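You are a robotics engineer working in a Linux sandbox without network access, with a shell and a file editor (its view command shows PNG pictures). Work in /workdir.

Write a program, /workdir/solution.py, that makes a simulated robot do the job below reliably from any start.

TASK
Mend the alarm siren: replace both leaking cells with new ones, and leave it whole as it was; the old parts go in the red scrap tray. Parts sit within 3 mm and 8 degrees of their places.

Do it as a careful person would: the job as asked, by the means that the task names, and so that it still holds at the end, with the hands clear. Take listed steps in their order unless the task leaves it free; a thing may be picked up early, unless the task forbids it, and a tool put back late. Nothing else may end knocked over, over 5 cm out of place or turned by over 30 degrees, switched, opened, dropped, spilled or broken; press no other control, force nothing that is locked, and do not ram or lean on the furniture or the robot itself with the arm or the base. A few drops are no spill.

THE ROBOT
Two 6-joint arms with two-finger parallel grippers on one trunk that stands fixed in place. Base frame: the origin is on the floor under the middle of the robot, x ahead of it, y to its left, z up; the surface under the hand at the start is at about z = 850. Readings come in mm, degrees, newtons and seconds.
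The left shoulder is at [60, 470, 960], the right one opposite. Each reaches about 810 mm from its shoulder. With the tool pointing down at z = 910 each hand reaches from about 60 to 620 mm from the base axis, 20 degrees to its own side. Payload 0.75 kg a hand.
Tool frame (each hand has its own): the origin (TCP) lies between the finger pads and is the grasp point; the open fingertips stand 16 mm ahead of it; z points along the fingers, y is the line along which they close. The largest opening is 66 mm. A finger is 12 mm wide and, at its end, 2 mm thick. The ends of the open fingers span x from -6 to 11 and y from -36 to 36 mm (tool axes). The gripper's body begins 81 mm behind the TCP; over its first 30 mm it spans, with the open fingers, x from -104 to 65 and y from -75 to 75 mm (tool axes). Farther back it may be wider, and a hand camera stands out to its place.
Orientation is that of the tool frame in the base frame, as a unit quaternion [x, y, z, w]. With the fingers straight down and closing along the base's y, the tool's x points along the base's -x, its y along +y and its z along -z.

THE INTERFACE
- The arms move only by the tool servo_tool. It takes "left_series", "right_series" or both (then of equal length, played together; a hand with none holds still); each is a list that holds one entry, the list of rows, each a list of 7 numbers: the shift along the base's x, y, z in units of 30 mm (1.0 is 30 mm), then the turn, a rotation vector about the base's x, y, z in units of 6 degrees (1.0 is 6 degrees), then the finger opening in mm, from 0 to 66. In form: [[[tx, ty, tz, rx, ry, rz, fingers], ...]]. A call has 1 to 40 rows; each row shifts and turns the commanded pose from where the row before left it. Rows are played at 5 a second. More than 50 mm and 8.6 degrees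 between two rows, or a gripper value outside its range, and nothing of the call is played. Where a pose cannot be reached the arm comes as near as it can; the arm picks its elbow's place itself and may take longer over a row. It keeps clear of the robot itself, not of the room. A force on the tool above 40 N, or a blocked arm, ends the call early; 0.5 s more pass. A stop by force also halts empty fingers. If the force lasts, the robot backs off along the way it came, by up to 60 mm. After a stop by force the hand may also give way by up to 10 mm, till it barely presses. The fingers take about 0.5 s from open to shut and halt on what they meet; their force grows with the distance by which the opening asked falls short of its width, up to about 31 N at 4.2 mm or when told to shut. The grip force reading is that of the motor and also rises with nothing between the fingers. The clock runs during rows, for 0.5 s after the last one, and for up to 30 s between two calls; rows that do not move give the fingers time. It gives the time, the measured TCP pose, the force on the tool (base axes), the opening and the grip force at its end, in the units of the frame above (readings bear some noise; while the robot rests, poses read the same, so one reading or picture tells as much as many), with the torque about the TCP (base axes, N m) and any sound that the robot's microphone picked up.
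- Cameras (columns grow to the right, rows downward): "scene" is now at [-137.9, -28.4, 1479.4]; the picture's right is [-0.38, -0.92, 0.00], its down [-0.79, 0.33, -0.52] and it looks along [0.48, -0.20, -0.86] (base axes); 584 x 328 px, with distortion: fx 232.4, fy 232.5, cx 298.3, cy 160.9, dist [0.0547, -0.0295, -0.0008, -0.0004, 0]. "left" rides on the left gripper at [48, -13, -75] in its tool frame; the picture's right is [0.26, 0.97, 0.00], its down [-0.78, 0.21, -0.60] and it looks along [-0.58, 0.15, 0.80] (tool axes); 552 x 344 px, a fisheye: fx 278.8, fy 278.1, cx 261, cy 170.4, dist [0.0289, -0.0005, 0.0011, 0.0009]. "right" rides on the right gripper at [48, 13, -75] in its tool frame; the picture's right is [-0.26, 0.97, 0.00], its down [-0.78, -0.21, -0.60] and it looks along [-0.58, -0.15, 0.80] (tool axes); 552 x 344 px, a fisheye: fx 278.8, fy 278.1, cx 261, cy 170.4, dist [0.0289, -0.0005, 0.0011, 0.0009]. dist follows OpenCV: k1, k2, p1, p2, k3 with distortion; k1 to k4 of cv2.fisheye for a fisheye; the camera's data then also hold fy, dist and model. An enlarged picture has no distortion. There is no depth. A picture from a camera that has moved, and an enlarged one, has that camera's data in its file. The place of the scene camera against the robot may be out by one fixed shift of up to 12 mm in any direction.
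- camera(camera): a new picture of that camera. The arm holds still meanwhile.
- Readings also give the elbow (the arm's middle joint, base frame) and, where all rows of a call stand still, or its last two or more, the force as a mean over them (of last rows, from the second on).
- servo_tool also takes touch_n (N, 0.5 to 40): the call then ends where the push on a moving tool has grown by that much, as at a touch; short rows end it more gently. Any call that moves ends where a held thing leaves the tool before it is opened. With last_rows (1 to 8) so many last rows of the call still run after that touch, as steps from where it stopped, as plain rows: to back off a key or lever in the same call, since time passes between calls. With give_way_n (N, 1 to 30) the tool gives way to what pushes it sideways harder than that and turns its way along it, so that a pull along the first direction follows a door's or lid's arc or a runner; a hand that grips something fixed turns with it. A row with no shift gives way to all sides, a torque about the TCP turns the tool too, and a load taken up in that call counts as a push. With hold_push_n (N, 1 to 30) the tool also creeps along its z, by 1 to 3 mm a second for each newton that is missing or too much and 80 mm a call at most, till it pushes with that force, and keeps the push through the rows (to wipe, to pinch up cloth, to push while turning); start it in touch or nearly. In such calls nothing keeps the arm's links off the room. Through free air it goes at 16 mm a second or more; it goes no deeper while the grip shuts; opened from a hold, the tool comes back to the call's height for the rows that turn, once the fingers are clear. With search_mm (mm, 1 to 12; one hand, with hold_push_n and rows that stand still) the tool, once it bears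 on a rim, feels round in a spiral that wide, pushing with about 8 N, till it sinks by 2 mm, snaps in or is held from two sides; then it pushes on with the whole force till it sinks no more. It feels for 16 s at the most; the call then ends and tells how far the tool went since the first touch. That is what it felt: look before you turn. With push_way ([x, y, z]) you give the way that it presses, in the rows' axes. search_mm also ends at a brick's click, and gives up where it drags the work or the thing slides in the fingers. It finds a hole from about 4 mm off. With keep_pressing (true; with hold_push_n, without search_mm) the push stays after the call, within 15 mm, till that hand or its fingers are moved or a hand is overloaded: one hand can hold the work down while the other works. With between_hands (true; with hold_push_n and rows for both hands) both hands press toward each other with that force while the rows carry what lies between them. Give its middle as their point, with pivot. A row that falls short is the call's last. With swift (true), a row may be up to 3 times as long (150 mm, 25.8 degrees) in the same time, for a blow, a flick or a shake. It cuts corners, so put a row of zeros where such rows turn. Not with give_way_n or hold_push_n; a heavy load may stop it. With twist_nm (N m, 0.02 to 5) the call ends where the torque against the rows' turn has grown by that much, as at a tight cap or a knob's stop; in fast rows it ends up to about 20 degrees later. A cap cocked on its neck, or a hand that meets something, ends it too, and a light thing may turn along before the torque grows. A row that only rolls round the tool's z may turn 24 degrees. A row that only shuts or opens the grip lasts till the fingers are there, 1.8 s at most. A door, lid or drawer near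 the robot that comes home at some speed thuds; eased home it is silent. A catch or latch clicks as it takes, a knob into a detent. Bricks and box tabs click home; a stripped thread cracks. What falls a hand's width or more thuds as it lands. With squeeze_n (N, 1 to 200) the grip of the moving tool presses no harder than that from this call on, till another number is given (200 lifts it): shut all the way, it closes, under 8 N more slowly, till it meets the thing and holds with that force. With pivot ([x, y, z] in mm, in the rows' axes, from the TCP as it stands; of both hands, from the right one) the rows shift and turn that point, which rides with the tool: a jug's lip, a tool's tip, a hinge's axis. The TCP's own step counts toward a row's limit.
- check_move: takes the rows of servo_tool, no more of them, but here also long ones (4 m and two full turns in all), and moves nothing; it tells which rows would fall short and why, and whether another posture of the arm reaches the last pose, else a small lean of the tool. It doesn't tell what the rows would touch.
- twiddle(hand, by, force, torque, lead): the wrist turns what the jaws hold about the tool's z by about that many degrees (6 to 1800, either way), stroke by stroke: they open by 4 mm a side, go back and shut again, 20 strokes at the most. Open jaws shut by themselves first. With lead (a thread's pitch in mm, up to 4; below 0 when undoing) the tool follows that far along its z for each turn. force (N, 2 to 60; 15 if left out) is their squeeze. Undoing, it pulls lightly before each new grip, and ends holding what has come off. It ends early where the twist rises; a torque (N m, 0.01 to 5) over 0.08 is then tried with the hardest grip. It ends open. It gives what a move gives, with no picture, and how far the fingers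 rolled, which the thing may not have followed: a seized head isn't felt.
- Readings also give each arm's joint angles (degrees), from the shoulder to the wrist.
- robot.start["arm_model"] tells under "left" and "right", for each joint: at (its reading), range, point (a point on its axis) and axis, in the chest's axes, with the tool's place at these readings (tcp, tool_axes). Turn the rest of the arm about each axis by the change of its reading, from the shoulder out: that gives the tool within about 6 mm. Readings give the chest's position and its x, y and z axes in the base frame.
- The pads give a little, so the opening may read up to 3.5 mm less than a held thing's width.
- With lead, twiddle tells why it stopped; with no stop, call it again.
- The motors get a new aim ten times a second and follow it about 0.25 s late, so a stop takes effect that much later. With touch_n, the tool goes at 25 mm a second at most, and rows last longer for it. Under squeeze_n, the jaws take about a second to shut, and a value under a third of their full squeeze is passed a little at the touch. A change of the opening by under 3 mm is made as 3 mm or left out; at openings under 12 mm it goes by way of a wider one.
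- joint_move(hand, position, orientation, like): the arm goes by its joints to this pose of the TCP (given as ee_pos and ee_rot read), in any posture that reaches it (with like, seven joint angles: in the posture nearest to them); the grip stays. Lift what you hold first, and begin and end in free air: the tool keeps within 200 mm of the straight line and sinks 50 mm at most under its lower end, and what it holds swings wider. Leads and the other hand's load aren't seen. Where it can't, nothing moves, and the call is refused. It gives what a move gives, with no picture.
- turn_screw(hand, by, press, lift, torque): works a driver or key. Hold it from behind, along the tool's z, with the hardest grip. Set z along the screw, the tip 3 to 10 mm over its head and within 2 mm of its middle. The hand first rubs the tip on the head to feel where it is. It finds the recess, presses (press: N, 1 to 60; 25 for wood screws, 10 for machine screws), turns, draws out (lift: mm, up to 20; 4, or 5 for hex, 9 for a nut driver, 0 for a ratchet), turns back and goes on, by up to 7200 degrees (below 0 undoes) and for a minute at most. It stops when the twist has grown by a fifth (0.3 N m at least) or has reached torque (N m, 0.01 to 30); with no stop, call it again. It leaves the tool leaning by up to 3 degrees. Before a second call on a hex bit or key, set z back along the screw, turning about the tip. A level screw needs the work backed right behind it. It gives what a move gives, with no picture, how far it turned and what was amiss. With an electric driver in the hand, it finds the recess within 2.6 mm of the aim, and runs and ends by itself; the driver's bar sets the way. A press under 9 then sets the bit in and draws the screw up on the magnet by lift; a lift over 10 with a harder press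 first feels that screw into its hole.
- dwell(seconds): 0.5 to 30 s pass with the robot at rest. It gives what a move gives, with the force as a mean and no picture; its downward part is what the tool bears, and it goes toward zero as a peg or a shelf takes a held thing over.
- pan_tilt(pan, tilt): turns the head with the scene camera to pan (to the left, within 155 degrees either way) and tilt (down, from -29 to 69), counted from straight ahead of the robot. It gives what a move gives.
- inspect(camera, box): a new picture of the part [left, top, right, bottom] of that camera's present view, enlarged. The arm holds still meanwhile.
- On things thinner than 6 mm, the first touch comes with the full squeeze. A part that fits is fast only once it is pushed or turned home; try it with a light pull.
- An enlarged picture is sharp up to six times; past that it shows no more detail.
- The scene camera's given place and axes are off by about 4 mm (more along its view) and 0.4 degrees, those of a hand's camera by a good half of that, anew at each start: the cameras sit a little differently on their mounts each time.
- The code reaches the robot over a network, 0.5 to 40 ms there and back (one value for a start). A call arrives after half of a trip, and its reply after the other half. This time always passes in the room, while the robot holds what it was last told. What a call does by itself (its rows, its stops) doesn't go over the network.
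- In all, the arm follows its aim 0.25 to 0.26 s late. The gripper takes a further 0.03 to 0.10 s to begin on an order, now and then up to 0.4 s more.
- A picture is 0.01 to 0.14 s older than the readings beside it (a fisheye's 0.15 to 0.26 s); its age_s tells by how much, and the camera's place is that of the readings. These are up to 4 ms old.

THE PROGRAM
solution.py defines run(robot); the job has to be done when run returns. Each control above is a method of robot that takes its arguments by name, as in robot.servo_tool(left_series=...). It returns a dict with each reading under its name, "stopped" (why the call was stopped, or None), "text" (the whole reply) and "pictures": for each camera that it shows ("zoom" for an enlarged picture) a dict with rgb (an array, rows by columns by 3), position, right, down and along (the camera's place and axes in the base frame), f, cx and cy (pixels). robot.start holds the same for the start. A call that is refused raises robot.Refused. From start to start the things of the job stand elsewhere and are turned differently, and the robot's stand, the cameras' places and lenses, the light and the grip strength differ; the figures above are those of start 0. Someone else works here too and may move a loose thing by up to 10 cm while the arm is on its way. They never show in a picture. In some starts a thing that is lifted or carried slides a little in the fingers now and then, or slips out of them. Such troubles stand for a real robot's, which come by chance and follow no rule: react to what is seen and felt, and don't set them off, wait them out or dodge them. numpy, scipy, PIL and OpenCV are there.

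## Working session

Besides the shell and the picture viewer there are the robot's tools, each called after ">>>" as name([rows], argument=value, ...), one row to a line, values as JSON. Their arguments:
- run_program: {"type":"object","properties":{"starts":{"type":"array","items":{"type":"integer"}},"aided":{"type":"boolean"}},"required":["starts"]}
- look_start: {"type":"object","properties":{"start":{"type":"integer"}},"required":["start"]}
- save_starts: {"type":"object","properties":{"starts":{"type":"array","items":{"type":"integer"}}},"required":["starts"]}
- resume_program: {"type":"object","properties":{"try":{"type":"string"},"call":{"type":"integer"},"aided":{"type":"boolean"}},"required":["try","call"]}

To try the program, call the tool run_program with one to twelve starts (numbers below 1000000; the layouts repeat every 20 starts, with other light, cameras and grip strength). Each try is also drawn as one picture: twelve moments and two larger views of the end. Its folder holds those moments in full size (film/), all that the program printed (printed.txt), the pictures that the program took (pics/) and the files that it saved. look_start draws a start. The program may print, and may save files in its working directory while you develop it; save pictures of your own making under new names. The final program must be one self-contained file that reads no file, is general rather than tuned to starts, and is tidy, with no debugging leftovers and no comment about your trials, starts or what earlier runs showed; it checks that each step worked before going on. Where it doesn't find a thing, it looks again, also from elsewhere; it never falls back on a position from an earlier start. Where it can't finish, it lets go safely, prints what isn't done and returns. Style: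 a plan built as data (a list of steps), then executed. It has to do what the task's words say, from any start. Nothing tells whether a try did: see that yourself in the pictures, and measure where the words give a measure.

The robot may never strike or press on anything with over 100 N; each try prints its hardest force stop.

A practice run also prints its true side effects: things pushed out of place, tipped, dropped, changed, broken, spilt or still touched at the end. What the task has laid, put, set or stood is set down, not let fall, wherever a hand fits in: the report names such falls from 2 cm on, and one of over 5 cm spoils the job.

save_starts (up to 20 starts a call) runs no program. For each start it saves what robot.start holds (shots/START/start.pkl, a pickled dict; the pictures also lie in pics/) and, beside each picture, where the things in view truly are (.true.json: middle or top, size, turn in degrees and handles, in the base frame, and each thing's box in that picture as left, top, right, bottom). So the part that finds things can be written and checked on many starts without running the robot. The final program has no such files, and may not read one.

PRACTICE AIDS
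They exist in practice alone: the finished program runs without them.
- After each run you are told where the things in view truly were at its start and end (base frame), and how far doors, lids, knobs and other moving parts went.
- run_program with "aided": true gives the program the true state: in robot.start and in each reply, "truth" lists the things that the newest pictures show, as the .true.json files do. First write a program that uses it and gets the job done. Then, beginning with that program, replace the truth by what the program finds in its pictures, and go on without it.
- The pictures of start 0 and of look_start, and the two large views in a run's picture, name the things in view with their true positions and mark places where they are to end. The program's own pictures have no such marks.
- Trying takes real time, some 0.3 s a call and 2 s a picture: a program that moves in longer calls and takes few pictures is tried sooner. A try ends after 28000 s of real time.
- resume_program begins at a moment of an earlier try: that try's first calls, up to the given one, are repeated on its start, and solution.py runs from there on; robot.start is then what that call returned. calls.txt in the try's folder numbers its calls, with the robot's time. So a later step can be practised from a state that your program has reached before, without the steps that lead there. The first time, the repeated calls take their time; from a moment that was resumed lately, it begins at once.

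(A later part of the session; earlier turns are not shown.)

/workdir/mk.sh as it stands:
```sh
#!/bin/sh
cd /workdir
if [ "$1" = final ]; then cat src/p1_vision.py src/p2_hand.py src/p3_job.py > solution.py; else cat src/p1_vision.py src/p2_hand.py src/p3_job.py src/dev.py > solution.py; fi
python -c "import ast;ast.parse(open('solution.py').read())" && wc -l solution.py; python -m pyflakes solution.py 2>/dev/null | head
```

>>> run_program(starts=[5021,5109,5233,5344,5468,5577,5600,5718,5803,5914,6027,6135])

```text
start 5021: the program ran to its end; ended at 417 s after 338 calls; force stops 0; side effects: none; picture: runs/025_start5021/film.png
truly, at the start (base frame, mm): new green cell middle [342.0, -115.0, 870.0], turned -90.0 degrees; new green cell middle [398.0, -115.0, 870.0], turned -90.0 degrees; siren cover middle [367.0, 20.0, 887.0], turned -90.0 degrees; red scrap tray top [387.0, 205.0, 862.0], turned -90.0 degrees; alarm siren base middle [367.0, 23.0, 870.0], turned -90.0 degrees; red scrap tray middle [387.0, 205.0, 869.0], turned -90.0 degrees; narrow blue kit board middle [375.0, 10.0, 858.0], turned -90.0 degrees; preheater dial middle [561.0, 94.0, 874.0], turned to 0.0 degrees (shut 0.0, open 240.0); preheater power key middle [570.0, 50.0, 876.0], slid to -0.0 (shut 0.0, open 2.0); pliers middle [563.0, -59.0, 858.0], turned -70.0 degrees; board preheater middle [650.0, 140.0, 875.0], turned -90.0 degrees; iron cord middle [626.0, -254.0, 856.0]
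truly, at the end (base frame, mm): new green cell middle [355.0, 4.0, 876.0], turned -90.0 degrees; siren cover middle [369.0, 21.0, 887.0], turned -90.0 degrees; leaking cell middle [415.0, 205.0, 869.0], turned -90.0 degrees; leaking cell middle [363.0, 205.0, 869.0], turned -89.0 degrees; red scrap tray top [387.0, 205.0, 862.0], turned -90.0 degrees; red scrap tray middle [387.0, 205.0, 869.0], turned -90.0 degrees; narrow blue kit board middle [375.0, 10.0, 858.0], turned -90.0 degrees; alarm siren base middle [369.0, 24.0, 870.0], turned -90.0 degrees; pliers middle [563.0, -59.0, 858.0], turned -70.0 degrees; preheater power key middle [570.0, 50.0, 876.0], slid to -0.0 (shut 0.0, open 2.0); preheater dial middle [561.0, 94.0, 874.0], turned to 0.0 degrees (shut 0.0, open 240.0); iron cord middle [626.0, -254.0, 856.0]; board preheater middle [650.0, 140.0, 875.0], turned -90.0 degrees; preheater plug middle [740.0, 347.0, 901.0], turned -90.0 degrees; preheater cord middle [717.0, 281.0, 872.0]; soldering iron middle [751.0, -165.0, 891.0], turned -90.0 degrees
truly, parts that move: preheater dial turns from 0 (shut) to 240 (open) degrees: 0 at the start, 0 to 0 on the way, 0 at the end; preheater power key slides from 0 (shut) to 2 (open) mm: -0 at the start, -0 to -0 on the way, -0 at the end
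Step: calibrate the hand cameras
Step: take the cover off
Step: scrap the first leaking cell
Step: scrap the first leaking cell
Trouble: the leaking cell is not where it was
Step: scrap the first leaking cell
Step: scrap the second leaking cell
Step: scrap the second leaking cell
Step: fit the rear new cell
Step: fit the front new cell
Step: put the cover on
The siren is mended and the leaking cells are in the tray.

start 5109: the program ran to its end; ended at 388 s after 308 calls; force stops 0; side effects: none; picture: runs/025_start5109/film.png
truly, at the start (base frame, mm): new green cell middle [392.0, -265.0, 870.0], turned -90.0 degrees; new green cell middle [448.0, -265.0, 870.0], turned -90.0 degrees; siren cover middle [417.0, -130.0, 887.0], turned -90.0 degrees; red scrap tray top [437.0, 55.0, 862.0], turned -90.0 degrees; red scrap tray middle [437.0, 55.0, 869.0], turned -90.0 degrees; alarm siren base middle [417.0, -127.0, 870.0], turned -90.0 degrees; narrow blue kit board middle [425.0, -140.0, 858.0], turned -90.0 degrees; preheater dial middle [611.0, -56.0, 874.0], turned to 0.0 degrees (shut 0.0, open 240.0); pliers middle [613.0, -209.0, 858.0], turned -70.0 degrees; iron cord middle [675.0, -404.0, 856.0]; siren leaflet middle [447.0, -710.0, 983.0], turned -91.0 degrees
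truly, at the end (base frame, mm): new green cell middle [404.0, -147.0, 875.0], turned -90.0 degrees; new green cell middle [432.0, -147.0, 876.0], turned -90.0 degrees; siren cover middle [418.0, -129.0, 887.0], turned -90.0 degrees; leaking cell middle [412.0, 54.0, 869.0], turned -90.0 degrees; leaking cell middle [463.0, 53.0, 869.0], turned -90.0 degrees; red scrap tray top [437.0, 55.0, 862.0], turned -90.0 degrees; red scrap tray middle [437.0, 55.0, 869.0], turned -90.0 degrees; narrow blue kit board middle [425.0, -140.0, 858.0], turned -90.0 degrees; alarm siren base middle [418.0, -126.0, 870.0], turned -90.0 degrees; pliers middle [613.0, -209.0, 858.0], turned -70.0 degrees; preheater power key middle [620.0, -100.0, 876.0], slid to -0.0 (shut 0.0, open 2.0); preheater dial middle [611.0, -56.0, 874.0], turned to 0.0 degrees (shut 0.0, open 240.0); iron cord middle [675.0, -404.0, 856.0]; board preheater middle [700.0, -10.0, 875.0], turned -90.0 degrees; preheater plug middle [790.0, 197.0, 901.0], turned -90.0 degrees; preheater cord middle [767.0, 131.0, 872.0]
truly, parts that move: preheater dial turns from 0 (shut) to 240 (open) degrees: 0 at the start, 0 to 0 on the way, 0 at the end; preheater power key slides from 0 (shut) to 2 (open) mm: -0 at the start, -0 to -0 on the way, -0 at the end
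Step: calibrate the hand cameras
Step: take the cover off
Step: scrap the first leaking cell
Step: scrap the first leaking cell
Step: scrap the second leaking cell
Step: scrap the second leaking cell
Step: fit the rear new cell
Step: fit the front new cell
Step: put the cover on
The siren is mended and the leaking cells are in the tray.

start 5233: the program ran to its end; ended at 429 s after 341 calls; force stops 0; side effects: none; picture: runs/025_start5233/film.png
truly, at the start (base frame, mm): new green cell middle [292.0, -65.0, 870.0], turned -90.0 degrees; new green cell middle [348.0, -65.0, 870.0], turned -90.0 degrees; siren cover middle [317.0, 70.0, 887.0], turned -90.0 degrees; red scrap tray top [337.0, 255.0, 862.0], turned -90.0 degrees; red scrap tray middle [337.0, 255.0, 869.0], turned -90.0 degrees; narrow blue kit board middle [325.0, 60.0, 858.0], turned -90.0 degrees; alarm siren base middle [317.0, 73.0, 870.0], turned -90.0 degrees; pliers middle [513.0, -8.0, 858.0], turned -70.0 degrees; preheater dial middle [511.0, 144.0, 874.0], turned to 0.0 degrees (shut 0.0, open 240.0); board preheater middle [600.0, 190.0, 875.0], turned -90.0 degrees; iron cord middle [576.0, -204.0, 856.0]; preheater cord middle [667.0, 331.0, 872.0]; preheater plug middle [690.0, 397.0, 901.0], turned -90.0 degrees; soldering iron middle [701.0, -115.0, 891.0], turned -90.0 degrees; glass dish middle [670.0, -5.0, 857.0], turned -90.0 degrees
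truly, at the end (base frame, mm): new green cell middle [306.0, 54.0, 876.0], turned -90.0 degrees; new green cell middle [334.0, 54.0, 875.0], turned -90.0 degrees; siren cover middle [320.0, 72.0, 887.0], turned -89.0 degrees; leaking cell middle [362.0, 256.0, 869.0], turned -90.0 degrees; leaking cell middle [314.0, 256.0, 869.0], turned -90.0 degrees; red scrap tray top [337.0, 255.0, 862.0], turned -90.0 degrees; red scrap tray middle [337.0, 255.0, 869.0], turned -90.0 degrees; narrow blue kit board middle [325.0, 60.0, 858.0], turned -90.0 degrees; alarm siren base middle [320.0, 75.0, 870.0], turned -90.0 degrees; pliers middle [513.0, -8.0, 858.0], turned -70.0 degrees; preheater power key middle [520.0, 100.0, 876.0], slid to -0.0 (shut 0.0, open 2.0); preheater dial middle [511.0, 144.0, 874.0], turned to 0.0 degrees (shut 0.0, open 240.0); iron cord middle [576.0, -204.0, 856.0]; board preheater middle [600.0, 190.0, 875.0], turned -90.0 degrees; preheater plug middle [690.0, 397.0, 901.0], turned -90.0 degrees; preheater cord middle [667.0, 331.0, 872.0]
truly, parts that move: preheater dial turns from 0 (shut) to 240 (open) degrees: 0 at the start, 0 to 0 on the way, 0 at the end; preheater power key slides from 0 (shut) to 2 (open) mm: -0 at the start, -0 to -0 on the way, -0 at the end
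Step: calibrate the hand cameras
Step: take the cover off
Step: scrap the first leaking cell
Step: scrap the first leaking cell
Step: scrap the second leaking cell
Step: scrap the second leaking cell
Step: fit the rear new cell
Step: fit the front new cell
Step: put the cover on
The siren is mended and the leaking cells are in the tray.

start 5344: the program ran to its end; ended at 461 s after 361 calls; force stops 0; side effects: none; picture: runs/025_start5344/film.png
truly, at the start (base frame, mm): new green cell middle [342.0, -215.0, 870.0], turned -90.0 degrees; new green cell middle [398.0, -215.0, 870.0], turned -90.0 degrees; siren cover middle [367.0, -80.0, 887.0], turned -90.0 degrees; red scrap tray top [387.0, 105.0, 862.0], turned -90.0 degrees; red scrap tray middle [387.0, 105.0, 869.0], turned -90.0 degrees; alarm siren base middle [367.0, -77.0, 870.0], turned -90.0 degrees; narrow blue kit board middle [375.0, -90.0, 858.0], turned -90.0 degrees; siren leaflet middle [393.0, -647.0, 983.0], turned -98.0 degrees; iron cord middle [625.0, -354.0, 856.0]; flux brush middle [648.0, -452.0, 854.0], turned 2.0 degrees; lacquer brush middle [648.0, -472.0, 854.0], turned 2.0 degrees; pliers middle [563.0, -159.0, 858.0], turned -70.0 degrees; preheater dial middle [561.0, -6.0, 874.0], turned to 0.0 degrees (shut 0.0, open 240.0); small solder reel middle [695.0, -515.0, 866.0], turned -90.0 degrees; preheater power key middle [570.0, -50.0, 876.0], slid to -0.0 (shut 0.0, open 2.0); control board middle [615.0, -631.0, 869.0], turned -96.0 degrees
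truly, at the end (base frame, mm): new green cell middle [352.0, -97.0, 876.0], turned -89.0 degrees; new green cell middle [380.0, -96.0, 875.0], turned -89.0 degrees; siren cover middle [366.0, -79.0, 887.0], turned -89.0 degrees; leaking cell middle [363.0, 105.0, 869.0], turned -90.0 degrees; leaking cell middle [417.0, 104.0, 869.0], turned -89.0 degrees; red scrap tray top [388.0, 105.0, 862.0], turned -90.0 degrees; red scrap tray middle [388.0, 105.0, 869.0], turned -90.0 degrees; narrow blue kit board middle [376.0, -90.0, 858.0], turned -90.0 degrees; alarm siren base middle [366.0, -76.0, 870.0], turned -89.0 degrees; pliers middle [563.0, -159.0, 858.0], turned -70.0 degrees; preheater power key middle [570.0, -50.0, 876.0], slid to -0.0 (shut 0.0, open 2.0); preheater dial middle [561.0, -6.0, 874.0], turned to 0.0 degrees (shut 0.0, open 240.0); iron cord middle [625.0, -354.0, 856.0]; board preheater middle [650.0, 40.0, 875.0], turned -90.0 degrees; preheater plug middle [740.0, 247.0, 901.0], turned -90.0 degrees; preheater cord middle [717.0, 181.0, 872.0]
truly, parts that move: preheater dial turns from 0 (shut) to 240 (open) degrees: 0 at the start, 0 to 0 on the way, 0 at the end; preheater power key slides from 0 (shut) to 2 (open) mm: -0 at the start, -0 to -0 on the way, -0 at the end
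Step: calibrate the hand cameras
Step: take the cover off
Trouble: the right arm was stopped: stopped in row 4 (right hand): the held thing left the tool; the commanded pose is now the measured one
Step: take the cover off
Step: scrap the first leaking cell
Step: scrap the first leaking cell
Trouble: the leaking cell is not where it was
Step: scrap the first leaking cell
Step: scrap the second leaking cell
Step: scrap the second leaking cell
Step: fit the rear new cell
Step: fit the front new cell
Step: put the cover on
The siren is mended and the leaking cells are in the tray.

start 5468: the program ran to its end; ended at 351 s after 276 calls; force stops 0; side effects: none; picture: runs/025_start5468/film.png
truly, at the start (base frame, mm): new green cell middle [292.0, -215.0, 870.0], turned -90.0 degrees; new green cell middle [348.0, -215.0, 870.0], turned -90.0 degrees; siren cover middle [317.0, -80.0, 887.0], turned -90.0 degrees; red scrap tray top [337.0, 105.0, 862.0], turned -90.0 degrees; alarm siren base middle [317.0, -77.0, 870.0], turned -90.0 degrees; red scrap tray middle [337.0, 105.0, 869.0], turned -90.0 degrees; narrow blue kit board middle [325.0, -90.0, 858.0], turned -90.0 degrees; preheater dial middle [511.0, -6.0, 874.0], turned to 0.0 degrees (shut 0.0, open 240.0); preheater power key middle [520.0, -50.0, 876.0], slid to -0.0 (shut 0.0, open 2.0); pliers middle [513.0, -158.0, 858.0], turned -70.0 degrees; board preheater middle [600.0, 40.0, 875.0], turned -90.0 degrees; iron cord middle [576.0, -354.0, 856.0]; siren leaflet middle [345.0, -652.0, 983.0], turned -81.0 degrees; flux brush middle [598.0, -452.0, 854.0], turned 2.0 degrees; lacquer brush middle [598.0, -472.0, 854.0], turned 2.0 degrees; soldering iron middle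 [701.0, -265.0, 891.0], turned -90.0 degrees
truly, at the end (base frame, mm): new green cell middle [302.0, -98.0, 875.0], turned -89.0 degrees; new green cell middle [330.0, -98.0, 875.0], turned -89.0 degrees; siren cover middle [316.0, -80.0, 887.0], turned -89.0 degrees; leaking cell middle [363.0, 107.0, 869.0], turned -90.0 degrees; leaking cell middle [311.0, 107.0, 869.0], turned -90.0 degrees; red scrap tray top [337.0, 105.0, 862.0], turned -90.0 degrees; red scrap tray middle [337.0, 105.0, 869.0], turned -90.0 degrees; narrow blue kit board middle [325.0, -90.0, 858.0], turned -90.0 degrees; alarm siren base middle [316.0, -77.0, 870.0], turned -89.0 degrees; pliers middle [513.0, -158.0, 858.0], turned -70.0 degrees; preheater power key middle [520.0, -50.0, 876.0], slid to -0.0 (shut 0.0, open 2.0); preheater dial middle [511.0, -6.0, 874.0], turned to 0.0 degrees (shut 0.0, open 240.0); iron cord middle [576.0, -354.0, 856.0]; board preheater middle [600.0, 40.0, 875.0], turned -90.0 degrees; preheater plug middle [690.0, 247.0, 901.0], turned -90.0 degrees; preheater cord middle [667.0, 181.0, 872.0]
truly, parts that move: preheater dial turns from 0 (shut) to 240 (open) degrees: 0 at the start, 0 to 0 on the way, 0 at the end; preheater power key slides from 0 (shut) to 2 (open) mm: -0 at the start, -0 to -0 on the way, -0 at the end
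Step: calibrate the hand cameras
Step: take the cover off
Step: scrap the first leaking cell
Step: scrap the second leaking cell
Step: fit the rear new cell
Step: fit the front new cell
Step: put the cover on
The siren is mended and the leaking cells are in the tray.

start 5577: the program ran to its end; ended at 438 s after 356 calls; force stops 0; side effects: none; picture: runs/025_start5577/film.png
truly, at the start (base frame, mm): new green cell middle [292.0, -65.0, 870.0], turned -90.0 degrees; new green cell middle [348.0, -65.0, 870.0], turned -90.0 degrees; siren cover middle [317.0, 70.0, 887.0], turned -90.0 degrees; red scrap tray top [337.0, 255.0, 862.0], turned -90.0 degrees; narrow blue kit board middle [325.0, 60.0, 858.0], turned -90.0 degrees; alarm siren base middle [317.0, 73.0, 870.0], turned -90.0 degrees; red scrap tray middle [337.0, 255.0, 869.0], turned -90.0 degrees; pliers middle [513.0, -8.0, 858.0], turned -70.0 degrees; preheater dial middle [511.0, 144.0, 874.0], turned to 0.0 degrees (shut 0.0, open 240.0); board preheater middle [600.0, 190.0, 875.0], turned -90.0 degrees; iron cord middle [576.0, -204.0, 856.0]; soldering iron middle [701.0, -115.0, 891.0], turned -90.0 degrees; glass dish middle [670.0, -5.0, 857.0], turned -90.0 degrees
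truly, at the end (base frame, mm): new green cell middle [304.0, 53.0, 875.0], turned -90.0 degrees; new green cell middle [332.0, 54.0, 875.0], turned -90.0 degrees; siren cover middle [318.0, 71.0, 887.0], turned -90.0 degrees; leaking cell middle [365.0, 254.0, 869.0], turned -90.0 degrees; leaking cell middle [311.0, 254.0, 869.0], turned -90.0 degrees; red scrap tray top [338.0, 255.0, 862.0], turned -90.0 degrees; red scrap tray middle [338.0, 255.0, 869.0], turned -90.0 degrees; narrow blue kit board middle [325.0, 60.0, 858.0], turned -90.0 degrees; alarm siren base middle [318.0, 74.0, 870.0], turned -90.0 degrees; pliers middle [513.0, -8.0, 858.0], turned -70.0 degrees; preheater power key middle [520.0, 100.0, 876.0], slid to -0.0 (shut 0.0, open 2.0); preheater dial middle [511.0, 144.0, 874.0], turned to 0.0 degrees (shut 0.0, open 240.0); iron cord middle [576.0, -204.0, 856.0]; board preheater middle [600.0, 190.0, 875.0], turned -90.0 degrees; preheater plug middle [690.0, 397.0, 901.0], turned -90.0 degrees; preheater cord middle [667.0, 331.0, 872.0]
truly, parts that move: preheater dial turns from 0 (shut) to 240 (open) degrees: 0 at the start, 0 to 0 on the way, 0 at the end; preheater power key slides from 0 (shut) to 2 (open) mm: -0 at the start, -0 to -0 on the way, -0 at the end
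Step: calibrate the hand cameras
Step: take the cover off
Step: scrap the first leaking cell
Step: scrap the first leaking cell
Step: scrap the second leaking cell
Step: scrap the second leaking cell
Step: fit the rear new cell
Step: fit the front new cell
Step: put the cover on
The siren is mended and the leaking cells are in the tray.

start 5600: the program ran to its end; ended at 440 s after 342 calls; force stops 0; side effects: none; picture: runs/025_start5600/film.png
truly, at the start (base frame, mm): new green cell middle [292.0, -165.0, 870.0], turned -90.0 degrees; new green cell middle [348.0, -165.0, 870.0], turned -90.0 degrees; siren cover middle [317.0, -30.0, 887.0], turned -90.0 degrees; red scrap tray top [337.0, 155.0, 862.0], turned -90.0 degrees; alarm siren base middle [317.0, -27.0, 870.0], turned -90.0 degrees; red scrap tray middle [337.0, 155.0, 869.0], turned -90.0 degrees; narrow blue kit board middle [325.0, -40.0, 858.0], turned -90.0 degrees; preheater dial middle [511.0, 44.0, 874.0], turned to 0.0 degrees (shut 0.0, open 240.0); pliers middle [513.0, -108.0, 858.0], turned -70.0 degrees; preheater power key middle [520.0, 0.0, 876.0], slid to -0.0 (shut 0.0, open 2.0); board preheater middle [600.0, 90.0, 875.0], turned -90.0 degrees; iron cord middle [576.0, -304.0, 856.0]; siren leaflet middle [359.0, -551.0, 983.0], turned -92.0 degrees; soldering iron middle [701.0, -215.0, 891.0], turned -90.0 degrees; flux brush middle [598.0, -402.0, 854.0], turned 2.0 degrees; glass dish middle [670.0, -105.0, 857.0], turned -90.0 degrees
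truly, at the end (base frame, mm): new green cell middle [304.0, -48.0, 875.0], turned -90.0 degrees; new green cell middle [332.0, -49.0, 875.0], turned -90.0 degrees; siren cover middle [318.0, -31.0, 887.0], turned -90.0 degrees; leaking cell middle [363.0, 154.0, 869.0], turned -89.0 degrees; leaking cell middle [313.0, 154.0, 869.0], turned -89.0 degrees; red scrap tray top [337.0, 155.0, 862.0], turned -90.0 degrees; red scrap tray middle [337.0, 155.0, 869.0], turned -90.0 degrees; narrow blue kit board middle [325.0, -40.0, 858.0], turned -90.0 degrees; alarm siren base middle [318.0, -28.0, 870.0], turned -90.0 degrees; pliers middle [513.0, -108.0, 858.0], turned -70.0 degrees; preheater power key middle [520.0, 0.0, 876.0], slid to -0.0 (shut 0.0, open 2.0); preheater dial middle [511.0, 44.0, 874.0], turned to 0.0 degrees (shut 0.0, open 240.0); iron cord middle [576.0, -304.0, 856.0]; board preheater middle [600.0, 90.0, 875.0], turned -90.0 degrees; preheater plug middle [690.0, 297.0, 901.0], turned -90.0 degrees; preheater cord middle [667.0, 231.0, 872.0]
truly, parts that move: preheater dial turns from 0 (shut) to 240 (open) degrees: 0 at the start, 0 to 0 on the way, 0 at the end; preheater power key slides from 0 (shut) to 2 (open) mm: -0 at the start, -0 to -0 on the way, -0 at the end
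Step: calibrate the hand cameras
Step: take the cover off
Step: scrap the first leaking cell
Step: scrap the first leaking cell
Step: scrap the second leaking cell
Step: scrap the second leaking cell
Step: fit the rear new cell
Step: fit the front new cell
Step: put the cover on
Trouble: the right arm was stopped: stopped in row 6 (right hand): the held thing left the tool; the commanded pose is now the measured one
Step: put the cover on
The siren is mended and the leaking cells are in the tray.

start 5718: the program ran to its end; ended at 413 s after 327 calls; force stops 0; side effects: none; picture: runs/025_start5718/film.png
truly, at the start (base frame, mm): new green cell middle [342.0, -215.0, 870.0], turned -90.0 degrees; new green cell middle [398.0, -215.0, 870.0], turned -90.0 degrees; siren cover middle [367.0, -80.0, 887.0], turned -90.0 degrees; red scrap tray top [387.0, 105.0, 862.0], turned -90.0 degrees; red scrap tray middle [387.0, 105.0, 869.0], turned -90.0 degrees; alarm siren base middle [367.0, -77.0, 870.0], turned -90.0 degrees; narrow blue kit board middle [375.0, -90.0, 858.0], turned -90.0 degrees; preheater dial middle [561.0, -6.0, 874.0], turned to 0.0 degrees (shut 0.0, open 240.0); preheater power key middle [570.0, -50.0, 876.0], slid to -0.0 (shut 0.0, open 2.0); pliers middle [563.0, -158.0, 858.0], turned -70.0 degrees; board preheater middle [650.0, 40.0, 875.0], turned -90.0 degrees; siren leaflet middle [411.0, -578.0, 983.0], turned -91.0 degrees
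truly, at the end (base frame, mm): new green cell middle [355.0, -99.0, 875.0], turned -90.0 degrees; new green cell middle [383.0, -98.0, 875.0], turned -90.0 degrees; siren cover middle [369.0, -80.0, 887.0], turned -90.0 degrees; leaking cell middle [415.0, 104.0, 869.0], turned -90.0 degrees; leaking cell middle [364.0, 105.0, 869.0], turned -90.0 degrees; red scrap tray top [388.0, 105.0, 862.0], turned -90.0 degrees; red scrap tray middle [388.0, 105.0, 869.0], turned -90.0 degrees; narrow blue kit board middle [375.0, -90.0, 858.0], turned -90.0 degrees; alarm siren base middle [369.0, -77.0, 870.0], turned -90.0 degrees; pliers middle [563.0, -158.0, 858.0], turned -70.0 degrees; preheater power key middle [570.0, -50.0, 876.0], slid to -0.0 (shut 0.0, open 2.0); preheater dial middle [561.0, -6.0, 874.0], turned to 0.0 degrees (shut 0.0, open 240.0); iron cord middle [626.0, -354.0, 856.0]; board preheater middle [650.0, 40.0, 875.0], turned -90.0 degrees; preheater plug middle [740.0, 247.0, 901.0], turned -90.0 degrees; siren leaflet middle [411.0, -578.0, 983.0], turned -91.0 degrees
truly, parts that move: preheater dial turns from 0 (shut) to 240 (open) degrees: 0 at the start, 0 to 0 on the way, 0 at the end; preheater power key slides from 0 (shut) to 2 (open) mm: -0 at the start, -0 to -0 on the way, -0 at the end
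Step: calibrate the hand cameras
Step: take the cover off
Step: scrap the first leaking cell
Step: scrap the first leaking cell
Step: scrap the second leaking cell
Step: scrap the second leaking cell
Step: fit the rear new cell
Step: fit the front new cell
Step: put the cover on
The siren is mended and the leaking cells are in the tray.

start 5803: the program ran to its end; ended at 342 s after 267 calls; force stops 0; side effects: none; picture: runs/025_start5803/film.png
truly, at the start (base frame, mm): new green cell middle [292.0, -215.0, 870.0], turned -90.0 degrees; new green cell middle [348.0, -215.0, 870.0], turned -90.0 degrees; siren cover middle [317.0, -80.0, 887.0], turned -90.0 degrees; red scrap tray top [337.0, 105.0, 862.0], turned -90.0 degrees; alarm siren base middle [317.0, -77.0, 870.0], turned -90.0 degrees; red scrap tray middle [337.0, 105.0, 869.0], turned -90.0 degrees; narrow blue kit board middle [325.0, -90.0, 858.0], turned -90.0 degrees; preheater dial middle [511.0, -6.0, 874.0], turned to 0.0 degrees (shut 0.0, open 240.0); preheater power key middle [520.0, -50.0, 876.0], slid to -0.0 (shut 0.0, open 2.0); iron cord middle [575.0, -354.0, 856.0]; siren leaflet middle [325.0, -623.0, 983.0], turned -90.0 degrees; pliers middle [513.0, -159.0, 858.0], turned -70.0 degrees; flux brush middle [598.0, -452.0, 854.0], turned 2.0 degrees; board preheater middle [600.0, 40.0, 875.0], turned -90.0 degrees; lacquer brush middle [598.0, -472.0, 854.0], turned 2.0 degrees; soldering iron middle [701.0, -265.0, 891.0], turned -90.0 degrees
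truly, at the end (base frame, mm): new green cell middle [298.0, -98.0, 875.0], turned -90.0 degrees; new green cell middle [326.0, -98.0, 876.0], turned -90.0 degrees; siren cover middle [312.0, -80.0, 887.0], turned -90.0 degrees; leaking cell middle [366.0, 106.0, 869.0], turned -89.0 degrees; leaking cell middle [313.0, 107.0, 869.0], turned -91.0 degrees; red scrap tray top [337.0, 105.0, 862.0], turned -90.0 degrees; red scrap tray middle [337.0, 105.0, 869.0], turned -90.0 degrees; narrow blue kit board middle [325.0, -90.0, 858.0], turned -90.0 degrees; alarm siren base middle [312.0, -77.0, 870.0], turned -90.0 degrees; preheater dial middle [511.0, -6.0, 874.0], turned to 0.0 degrees (shut 0.0, open 240.0); pliers middle [513.0, -159.0, 858.0], turned -70.0 degrees; board preheater middle [600.0, 40.0, 875.0], turned -90.0 degrees; preheater power key middle [520.0, -50.0, 876.0], slid to -0.0 (shut 0.0, open 2.0); iron cord middle [575.0, -354.0, 856.0]; preheater cord middle [667.0, 181.0, 872.0]; preheater plug middle [690.0, 247.0, 901.0], turned -90.0 degrees
truly, parts that move: preheater dial turns from 0 (shut) to 240 (open) degrees: 0 at the start, 0 to 0 on the way, 0 at the end; preheater power key slides from 0 (shut) to 2 (open) mm: -0 at the start, -0 to -0 on the way, -0 at the end
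Step: calibrate the hand cameras
Step: take the cover off
Step: scrap the first leaking cell
Step: scrap the second leaking cell
Step: fit the rear new cell
Step: fit the front new cell
Step: put the cover on
The siren is mended and the leaking cells are in the tray.

start 5914: the program ran to its end; ended at 406 s after 330 calls; force stops 0; side effects: none; picture: runs/025_start5914/film.png
truly, at the start (base frame, mm): new green cell middle [292.0, -65.0, 870.0], turned -90.0 degrees; new green cell middle [348.0, -65.0, 870.0], turned -90.0 degrees; siren cover middle [317.0, 70.0, 887.0], turned -90.0 degrees; red scrap tray top [337.0, 255.0, 862.0], turned -90.0 degrees; narrow blue kit board middle [325.0, 60.0, 858.0], turned -90.0 degrees; alarm siren base middle [317.0, 73.0, 870.0], turned -90.0 degrees; red scrap tray middle [337.0, 255.0, 869.0], turned -90.0 degrees; pliers middle [513.0, -8.0, 858.0], turned -70.0 degrees; preheater dial middle [511.0, 144.0, 874.0], turned to 0.0 degrees (shut 0.0, open 240.0); preheater power key middle [520.0, 100.0, 876.0], slid to -0.0 (shut 0.0, open 2.0); iron cord middle [576.0, -204.0, 856.0]; board preheater middle [600.0, 190.0, 875.0], turned -90.0 degrees; soldering iron middle [701.0, -115.0, 891.0], turned -90.0 degrees; flux brush middle [598.0, -302.0, 854.0], turned 2.0 degrees; siren leaflet middle [335.0, -500.0, 983.0], turned -86.0 degrees
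truly, at the end (base frame, mm): new green cell middle [304.0, 53.0, 875.0], turned -90.0 degrees; new green cell middle [332.0, 54.0, 875.0], turned -90.0 degrees; siren cover middle [318.0, 71.0, 887.0], turned -90.0 degrees; leaking cell middle [361.0, 255.0, 869.0], turned -90.0 degrees; leaking cell middle [312.0, 255.0, 869.0], turned -89.0 degrees; red scrap tray top [337.0, 255.0, 862.0], turned -90.0 degrees; red scrap tray middle [337.0, 255.0, 869.0], turned -90.0 degrees; narrow blue kit board middle [325.0, 60.0, 858.0], turned -90.0 degrees; alarm siren base middle [318.0, 74.0, 870.0], turned -90.0 degrees; pliers middle [513.0, -8.0, 858.0], turned -70.0 degrees; preheater power key middle [520.0, 100.0, 876.0], slid to -0.0 (shut 0.0, open 2.0); preheater dial middle [511.0, 144.0, 874.0], turned to 0.0 degrees (shut 0.0, open 240.0); iron cord middle [576.0, -204.0, 856.0]; board preheater middle [600.0, 190.0, 875.0], turned -90.0 degrees; preheater plug middle [690.0, 397.0, 901.0], turned -90.0 degrees; preheater cord middle [667.0, 331.0, 872.0]
truly, parts that move: preheater dial turns from 0 (shut) to 240 (open) degrees: 0 at the start, 0 to 0 on the way, 0 at the end; preheater power key slides from 0 (shut) to 2 (open) mm: -0 at the start, -0 to -0 on the way, -0 at the end
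Step: calibrate the hand cameras
Step: take the cover off
Step: scrap the first leaking cell
Step: scrap the first leaking cell
Step: scrap the second leaking cell
Step: scrap the second leaking cell
Step: fit the rear new cell
Step: fit the front new cell
Step: put the cover on
The siren is mended and the leaking cells are in the tray.

start 6027: the program ran to its end; ended at 248 s after 162 calls; force stops 2, the hardest at 56 N; side effects: al kit is still touched; picture: runs/025_start6027/film.png
truly, at the start (base frame, mm): new green cell middle [292.0, -165.0, 870.0], turned -90.0 degrees; new green cell middle [348.0, -165.0, 870.0], turned -90.0 degrees; siren cover middle [317.0, -30.0, 887.0], turned -90.0 degrees; red scrap tray top [337.0, 155.0, 862.0], turned -90.0 degrees; alarm siren base middle [317.0, -27.0, 870.0], turned -90.0 degrees; red scrap tray middle [337.0, 155.0, 869.0], turned -90.0 degrees; narrow blue kit board middle [325.0, -40.0, 858.0], turned -90.0 degrees; pliers middle [513.0, -109.0, 858.0], turned -70.0 degrees; preheater dial middle [511.0, 44.0, 874.0], turned to 0.0 degrees (shut 0.0, open 240.0); preheater power key middle [520.0, 0.0, 876.0], slid to -0.0 (shut 0.0, open 2.0); iron cord middle [576.0, -304.0, 856.0]; board preheater middle [600.0, 90.0, 875.0], turned -90.0 degrees; soldering iron middle [701.0, -215.0, 891.0], turned -90.0 degrees; siren leaflet middle [339.0, -554.0, 983.0], turned -92.0 degrees; glass dish middle [670.0, -105.0, 857.0], turned -90.0 degrees; flux brush middle [598.0, -402.0, 854.0], turned 2.0 degrees
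truly, at the end (base frame, mm): new green cell middle [292.0, -165.0, 870.0], turned -90.0 degrees; new green cell middle [348.0, -165.0, 870.0], turned -90.0 degrees; siren cover middle [395.0, -32.0, 875.0], turned -91.0 degrees; leaking cell middle [303.0, -49.0, 875.0], turned -91.0 degrees; leaking cell middle [281.0, 25.0, 865.0], turned -91.0 degrees; red scrap tray top [337.0, 155.0, 862.0], turned -90.0 degrees; alarm siren base middle [317.0, -28.0, 870.0], turned -91.0 degrees; narrow blue kit board middle [325.0, -40.0, 858.0], turned -90.0 degrees; red scrap tray middle [337.0, 155.0, 869.0], turned -90.0 degrees; pliers middle [513.0, -109.0, 858.0], turned -70.0 degrees; preheater power key middle [520.0, 0.0, 876.0], slid to -0.0 (shut 0.0, open 2.0); preheater dial middle [511.0, 44.0, 874.0], turned to 0.0 degrees (shut 0.0, open 240.0); board preheater middle [600.0, 90.0, 875.0], turned -90.0 degrees; iron cord middle [576.0, -304.0, 856.0]; glass dish middle [670.0, -105.0, 857.0], turned -90.0 degrees
truly, parts that move: preheater dial turns from 0 (shut) to 240 (open) degrees: 0 at the start, 0 to 0 on the way, 0 at the end; preheater power key slides from 0 (shut) to 2 (open) mm: -0 at the start, -0 to -0 on the way, -0 at the end
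Step: calibrate the hand cameras
Step: take the cover off
Step: scrap the first leaking cell
Step: scrap the first leaking cell
Trouble: the leaking cell is not where it was
Step: scrap the first leaking cell
Trouble: the leaking cell is not where it was
Step: scrap the first leaking cell
Trouble: the right arm cannot reach that far
Step: scrap the first leaking cell
Trouble: the right arm cannot reach that far
Step: scrap the first leaking cell
Trouble: the right arm cannot reach that far
Step: scrap the first leaking cell
Trouble: the right arm cannot reach that far
Step: scrap the first leaking cell
Trouble: the right arm cannot reach that far
Step: scrap the first leaking cell
Trouble: the right arm was stopped: stopped in row 12 (right hand): the force on the tool passed its limit at 56 N (the readings are from after the stop); the commanded pose is now the measured one
Trouble: the right arm was stopped: stopped in row 6 (right hand): the force on the tool passed its limit at 44 N (the readings are from after the stop); the commanded pose is now the measured one
Not done: scrap the first leaking cell; scrap the second leaking cell; fit the rear new cell; fit the front new cell; put the cover on

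start 6135: the program ran to its end; ended at 433 s after 344 calls; force stops 0; side effects: none; picture: runs/025_start6135/film.png
truly, at the start (base frame, mm): new green cell middle [292.0, -165.0, 870.0], turned -90.0 degrees; new green cell middle [348.0, -165.0, 870.0], turned -90.0 degrees; siren cover middle [317.0, -30.0, 887.0], turned -90.0 degrees; red scrap tray top [337.0, 155.0, 862.0], turned -90.0 degrees; alarm siren base middle [317.0, -27.0, 870.0], turned -90.0 degrees; red scrap tray middle [337.0, 155.0, 869.0], turned -90.0 degrees; narrow blue kit board middle [325.0, -40.0, 858.0], turned -90.0 degrees; pliers middle [513.0, -108.0, 858.0], turned -70.0 degrees; preheater dial middle [511.0, 44.0, 874.0], turned to 0.0 degrees (shut 0.0, open 240.0); preheater power key middle [520.0, 0.0, 876.0], slid to -0.0 (shut 0.0, open 2.0); iron cord middle [576.0, -304.0, 856.0]; board preheater middle [600.0, 90.0, 875.0], turned -90.0 degrees; soldering iron middle [701.0, -215.0, 891.0], turned -90.0 degrees; glass dish middle [670.0, -105.0, 857.0], turned -90.0 degrees; flux brush middle [598.0, -402.0, 854.0], turned 2.0 degrees; lacquer brush middle [598.0, -422.0, 854.0], turned 2.0 degrees
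truly, at the end (base frame, mm): new green cell middle [302.0, -48.0, 875.0], turned -90.0 degrees; new green cell middle [330.0, -47.0, 876.0], turned -90.0 degrees; siren cover middle [316.0, -30.0, 887.0], turned -90.0 degrees; leaking cell middle [362.0, 153.0, 869.0], turned -90.0 degrees; leaking cell middle [314.0, 154.0, 869.0], turned -91.0 degrees; red scrap tray top [337.0, 155.0, 862.0], turned -90.0 degrees; red scrap tray middle [337.0, 155.0, 869.0], turned -90.0 degrees; narrow blue kit board middle [325.0, -40.0, 858.0], turned -90.0 degrees; alarm siren base middle [316.0, -27.0, 870.0], turned -90.0 degrees; preheater dial middle [511.0, 44.0, 874.0], turned to 0.0 degrees (shut 0.0, open 240.0); pliers middle [513.0, -108.0, 858.0], turned -70.0 degrees; preheater power key middle [520.0, 0.0, 876.0], slid to -0.0 (shut 0.0, open 2.0); board preheater middle [600.0, 90.0, 875.0], turned -90.0 degrees; iron cord middle [576.0, -304.0, 856.0]; preheater cord middle [667.0, 231.0, 872.0]; preheater plug middle [690.0, 297.0, 901.0], turned -90.0 degrees
truly, parts that move: preheater dial turns from 0 (shut) to 240 (open) degrees: 0 at the start, 0 to 0 on the way, 0 at the end; preheater power key slides from 0 (shut) to 2 (open) mm: -0 at the start, -0 to -0 on the way, -0 at the end
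Step: calibrate the hand cameras
Step: take the cover off
Step: scrap the first leaking cell
Step: scrap the first leaking cell
Step: scrap the second leaking cell
Step: scrap the second leaking cell
Step: fit the rear new cell
Step: fit the front new cell
Step: put the cover on
The siren is mended and the leaking cells are in the tray.
```

```bash
cd /workdir && cp solution.py final_025.py && ./mk.sh; ls runs/025_start6027 runs/025_start6027/pics | head -70 | tr '\n' ' '
```

```text
1391 solution.py
runs/025_start6027: calls.txt film film.png pics printed.txt solution.py  runs/025_start6027/pics: 000_left.json 000_left.png 000_right.json 000_right.png 000_scene.json 000_scene.png 002_scene.json 002_scene.png 004_zoom.json 004_zoom.png 008_zoom.json 008_zoom.png 010_zoom.json 010_zoom.png 014_zoom.json 014_zoom.png 016_zoom.json 016_zoom.png 020_zoom.json 020_zoom.png 022_zoom.json 022_zoom.png 027_zoom.json 027_zoom.png 033_zoom.json 033_zoom.png 037_zoom.json 037_zoom.png 052_zoom.json 052_zoom.png 072_zoom.json 072_zoom.png 075_zoom.json 075_zoom.png 079_zoom.json 079_zoom.png 086_zoom.json 086_zoom.png 090_zoom.json 090_zoom.png 111_zoom.json 111_zoom.png 125_zoom.json 125_zoom.png 128_zoom.json 128_zoom.png 132_zoom.json 132_zoom.png 136_zoom.json 136_zoom.png 140_zoom.json 140_zoom.png 155_zoom.json 155_zoom.png 159_zoom.json 159_zoom.png 162_zoom.json 162_zoom.png 166_zoom.json 166_zoom.png 170_zoom.json 
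```

View /workdir/runs/025_start6027/film.png

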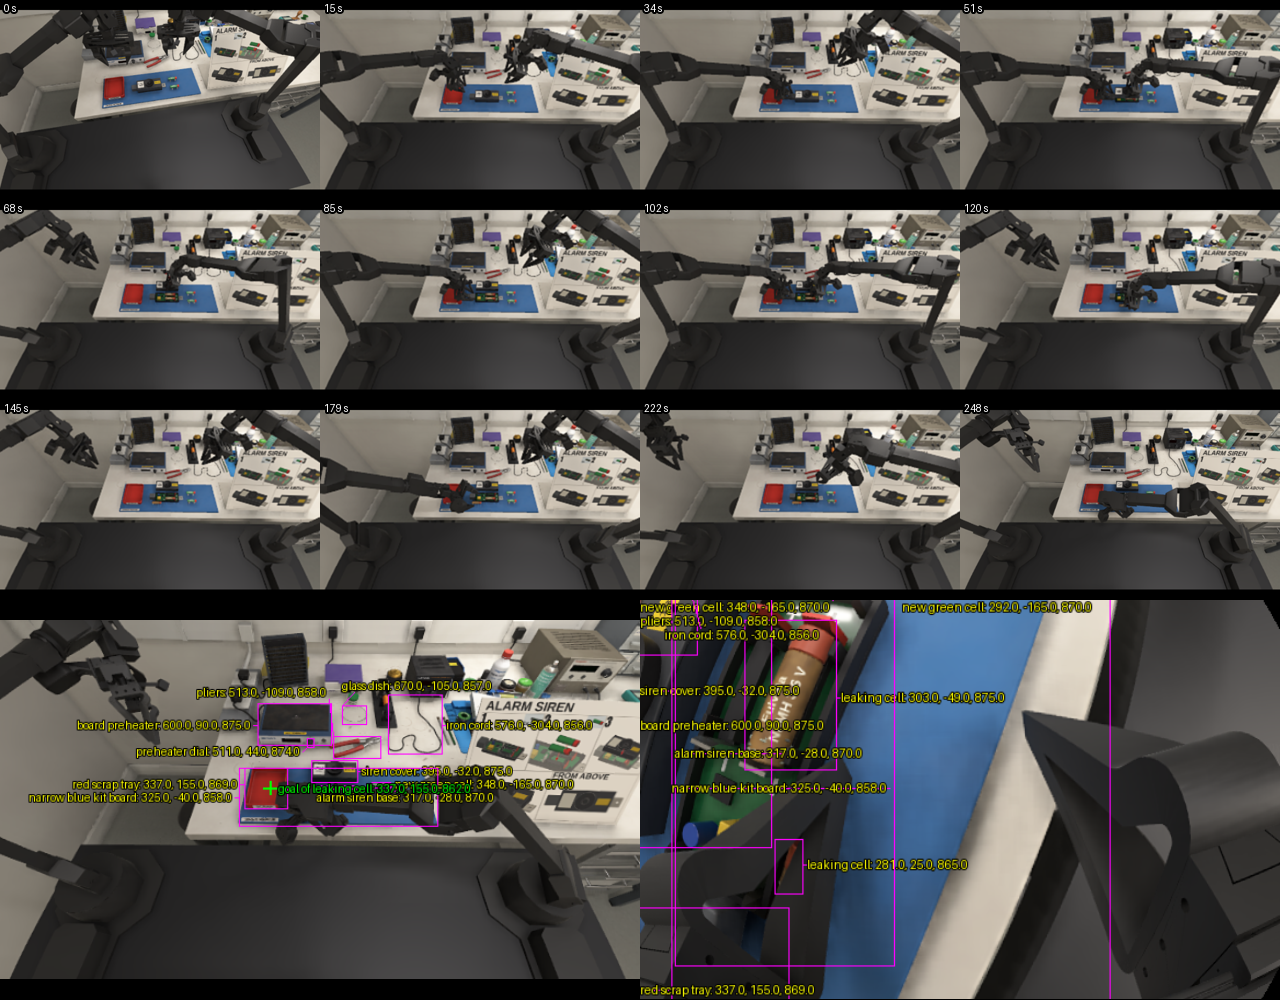

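>>> run_program(starts=[6027])

```text
start 6027: the program ran to its end; ended at 396 s after 313 calls; force stops 0; side effects: none; picture: runs/026_start6027/film.png
truly, at the start (base frame, mm): new green cell middle [292.0, -165.0, 870.0], turned -90.0 degrees; new green cell middle [348.0, -165.0, 870.0], turned -90.0 degrees; siren cover middle [317.0, -30.0, 887.0], turned -90.0 degrees; red scrap tray top [337.0, 155.0, 862.0], turned -90.0 degrees; alarm siren base middle [317.0, -27.0, 870.0], turned -90.0 degrees; red scrap tray middle [337.0, 155.0, 869.0], turned -90.0 degrees; narrow blue kit board middle [325.0, -40.0, 858.0], turned -90.0 degrees; pliers middle [513.0, -109.0, 858.0], turned -70.0 degrees; preheater dial middle [511.0, 44.0, 874.0], turned to 0.0 degrees (shut 0.0, open 240.0); preheater power key middle [520.0, 0.0, 876.0], slid to -0.0 (shut 0.0, open 2.0); iron cord middle [576.0, -304.0, 856.0]; board preheater middle [600.0, 90.0, 875.0], turned -90.0 degrees; soldering iron middle [701.0, -215.0, 891.0], turned -90.0 degrees; siren leaflet middle [339.0, -554.0, 983.0], turned -92.0 degrees; glass dish middle [670.0, -105.0, 857.0], turned -90.0 degrees; flux brush middle [598.0, -402.0, 854.0], turned 2.0 degrees
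truly, at the end (base frame, mm): new green cell middle [304.0, -47.0, 875.0], turned -90.0 degrees; new green cell middle [332.0, -47.0, 876.0], turned -90.0 degrees; siren cover middle [318.0, -29.0, 887.0], turned -90.0 degrees; leaking cell middle [367.0, 152.0, 869.0], turned -89.0 degrees; leaking cell middle [312.0, 155.0, 869.0], turned -89.0 degrees; red scrap tray top [338.0, 154.0, 862.0], turned -90.0 degrees; red scrap tray middle [338.0, 154.0, 869.0], turned -90.0 degrees; narrow blue kit board middle [325.0, -40.0, 858.0], turned -90.0 degrees; alarm siren base middle [318.0, -26.0, 870.0], turned -90.0 degrees; pliers middle [513.0, -109.0, 858.0], turned -70.0 degrees; preheater power key middle [520.0, 0.0, 876.0], slid to -0.0 (shut 0.0, open 2.0); preheater dial middle [511.0, 44.0, 874.0], turned to 0.0 degrees (shut 0.0, open 240.0); iron cord middle [576.0, -304.0, 856.0]; board preheater middle [600.0, 90.0, 875.0], turned -90.0 degrees; preheater plug middle [690.0, 297.0, 901.0], turned -90.0 degrees; preheater cord middle [667.0, 231.0, 872.0]
truly, parts that move: preheater dial turns from 0 (shut) to 240 (open) degrees: 0 at the start, 0 to 0 on the way, 0 at the end; preheater power key slides from 0 (shut) to 2 (open) mm: -0 at the start, -0 to -0 on the way, -0 at the end
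396 The siren is mended and the leaking cells are in the tray.
```

```bash
cd /workdir && awk 'NR>=118 && NR<=165' runs/025_start6027/calls.txt | cut -c1-40 | tr '\n' ';'; ls runs/025_start6027/pics/*zoom.png | tail -12 | tr '\n' ' '; python - <<'EOF'
import cv2,glob,numpy as np
fs=sorted(glob.glob('/workdir/runs/025_start6027/pics/*zoom.png'))[-10:-4]
ims=[cv2.resize(cv2.imread(f),(400,330)) for f in fs]
for im,f in zip(ims,fs): cv2.putText(im,f[-12:-9],(3,16),0,.6,(0,255,255),2)
cv2.imwrite('/tmp/m.png',np.vstack([np.hstack(ims[:3]),np.hstack(ims[3:])]))
EOF
```

```text
118 158.4 s servo_tool;119 159.1 s servo_tool;120 159.9 s servo_tool;121 168.4 s servo_tool;122 169.1 s servo_tool;123 172.1 s servo_tool;124 175.2 s servo_tool;125 178.8 s servo_tool;126 183.6 s servo_tool;127 185.6 s servo_tool;128 186.3 s servo_tool;129 186.3 s inspect;130 187.9 s servo_tool;131 193.2 s servo_tool;132 193.2 s inspect;133 202.4 s servo_tool;134 203.2 s servo_tool;135 203.2 s inspect;136 204.8 s servo_tool;137 205.9 s servo_tool;138 205.9 s inspect;139 207.7 s servo_tool;140 210.0 s servo_tool;141 212.0 s servo_tool;142 212.0 s inspect;143 213.4 s servo_tool;144 221.9 s servo_tool;145 224.4 s servo_tool;146 224.4 s inspect;147 226.9 s servo_tool;148 228.6 s servo_tool;149 228.6 s inspect;150 230.9 s servo_tool;151 231.7 s servo_tool;152 231.7 s inspect;153 234.1 s servo_tool;154 235.8 s servo_tool;155 235.8 s inspect;156 238.2 s servo_tool;157 238.9 s servo_tool;158 238.9 s inspect;159 241.3 s servo_tool;160 244.2 s servo_tool;161 245.8 s servo_tool;162 248.3 s servo_tool;runs/025_start6027/pics/136_zoom.png runs/025_start6027/pics/140_zoom.png runs/025_start6027/pics/155_zoom.png runs/025_start6027/pics/159_zoom.png runs/025_start6027/pics/162_zoom.png runs/025_start6027/pics/166_zoom.png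 runs/025_start6027/pics/170_zoom.png runs/025_start6027/pics/175_zoom.png runs/025_start6027/pics/178_zoom.png runs/025_start6027/pics/181_zoom.png runs/025_start6027/pics/185_zoom.png runs/025_start6027/pics/188_zoom.png 
```

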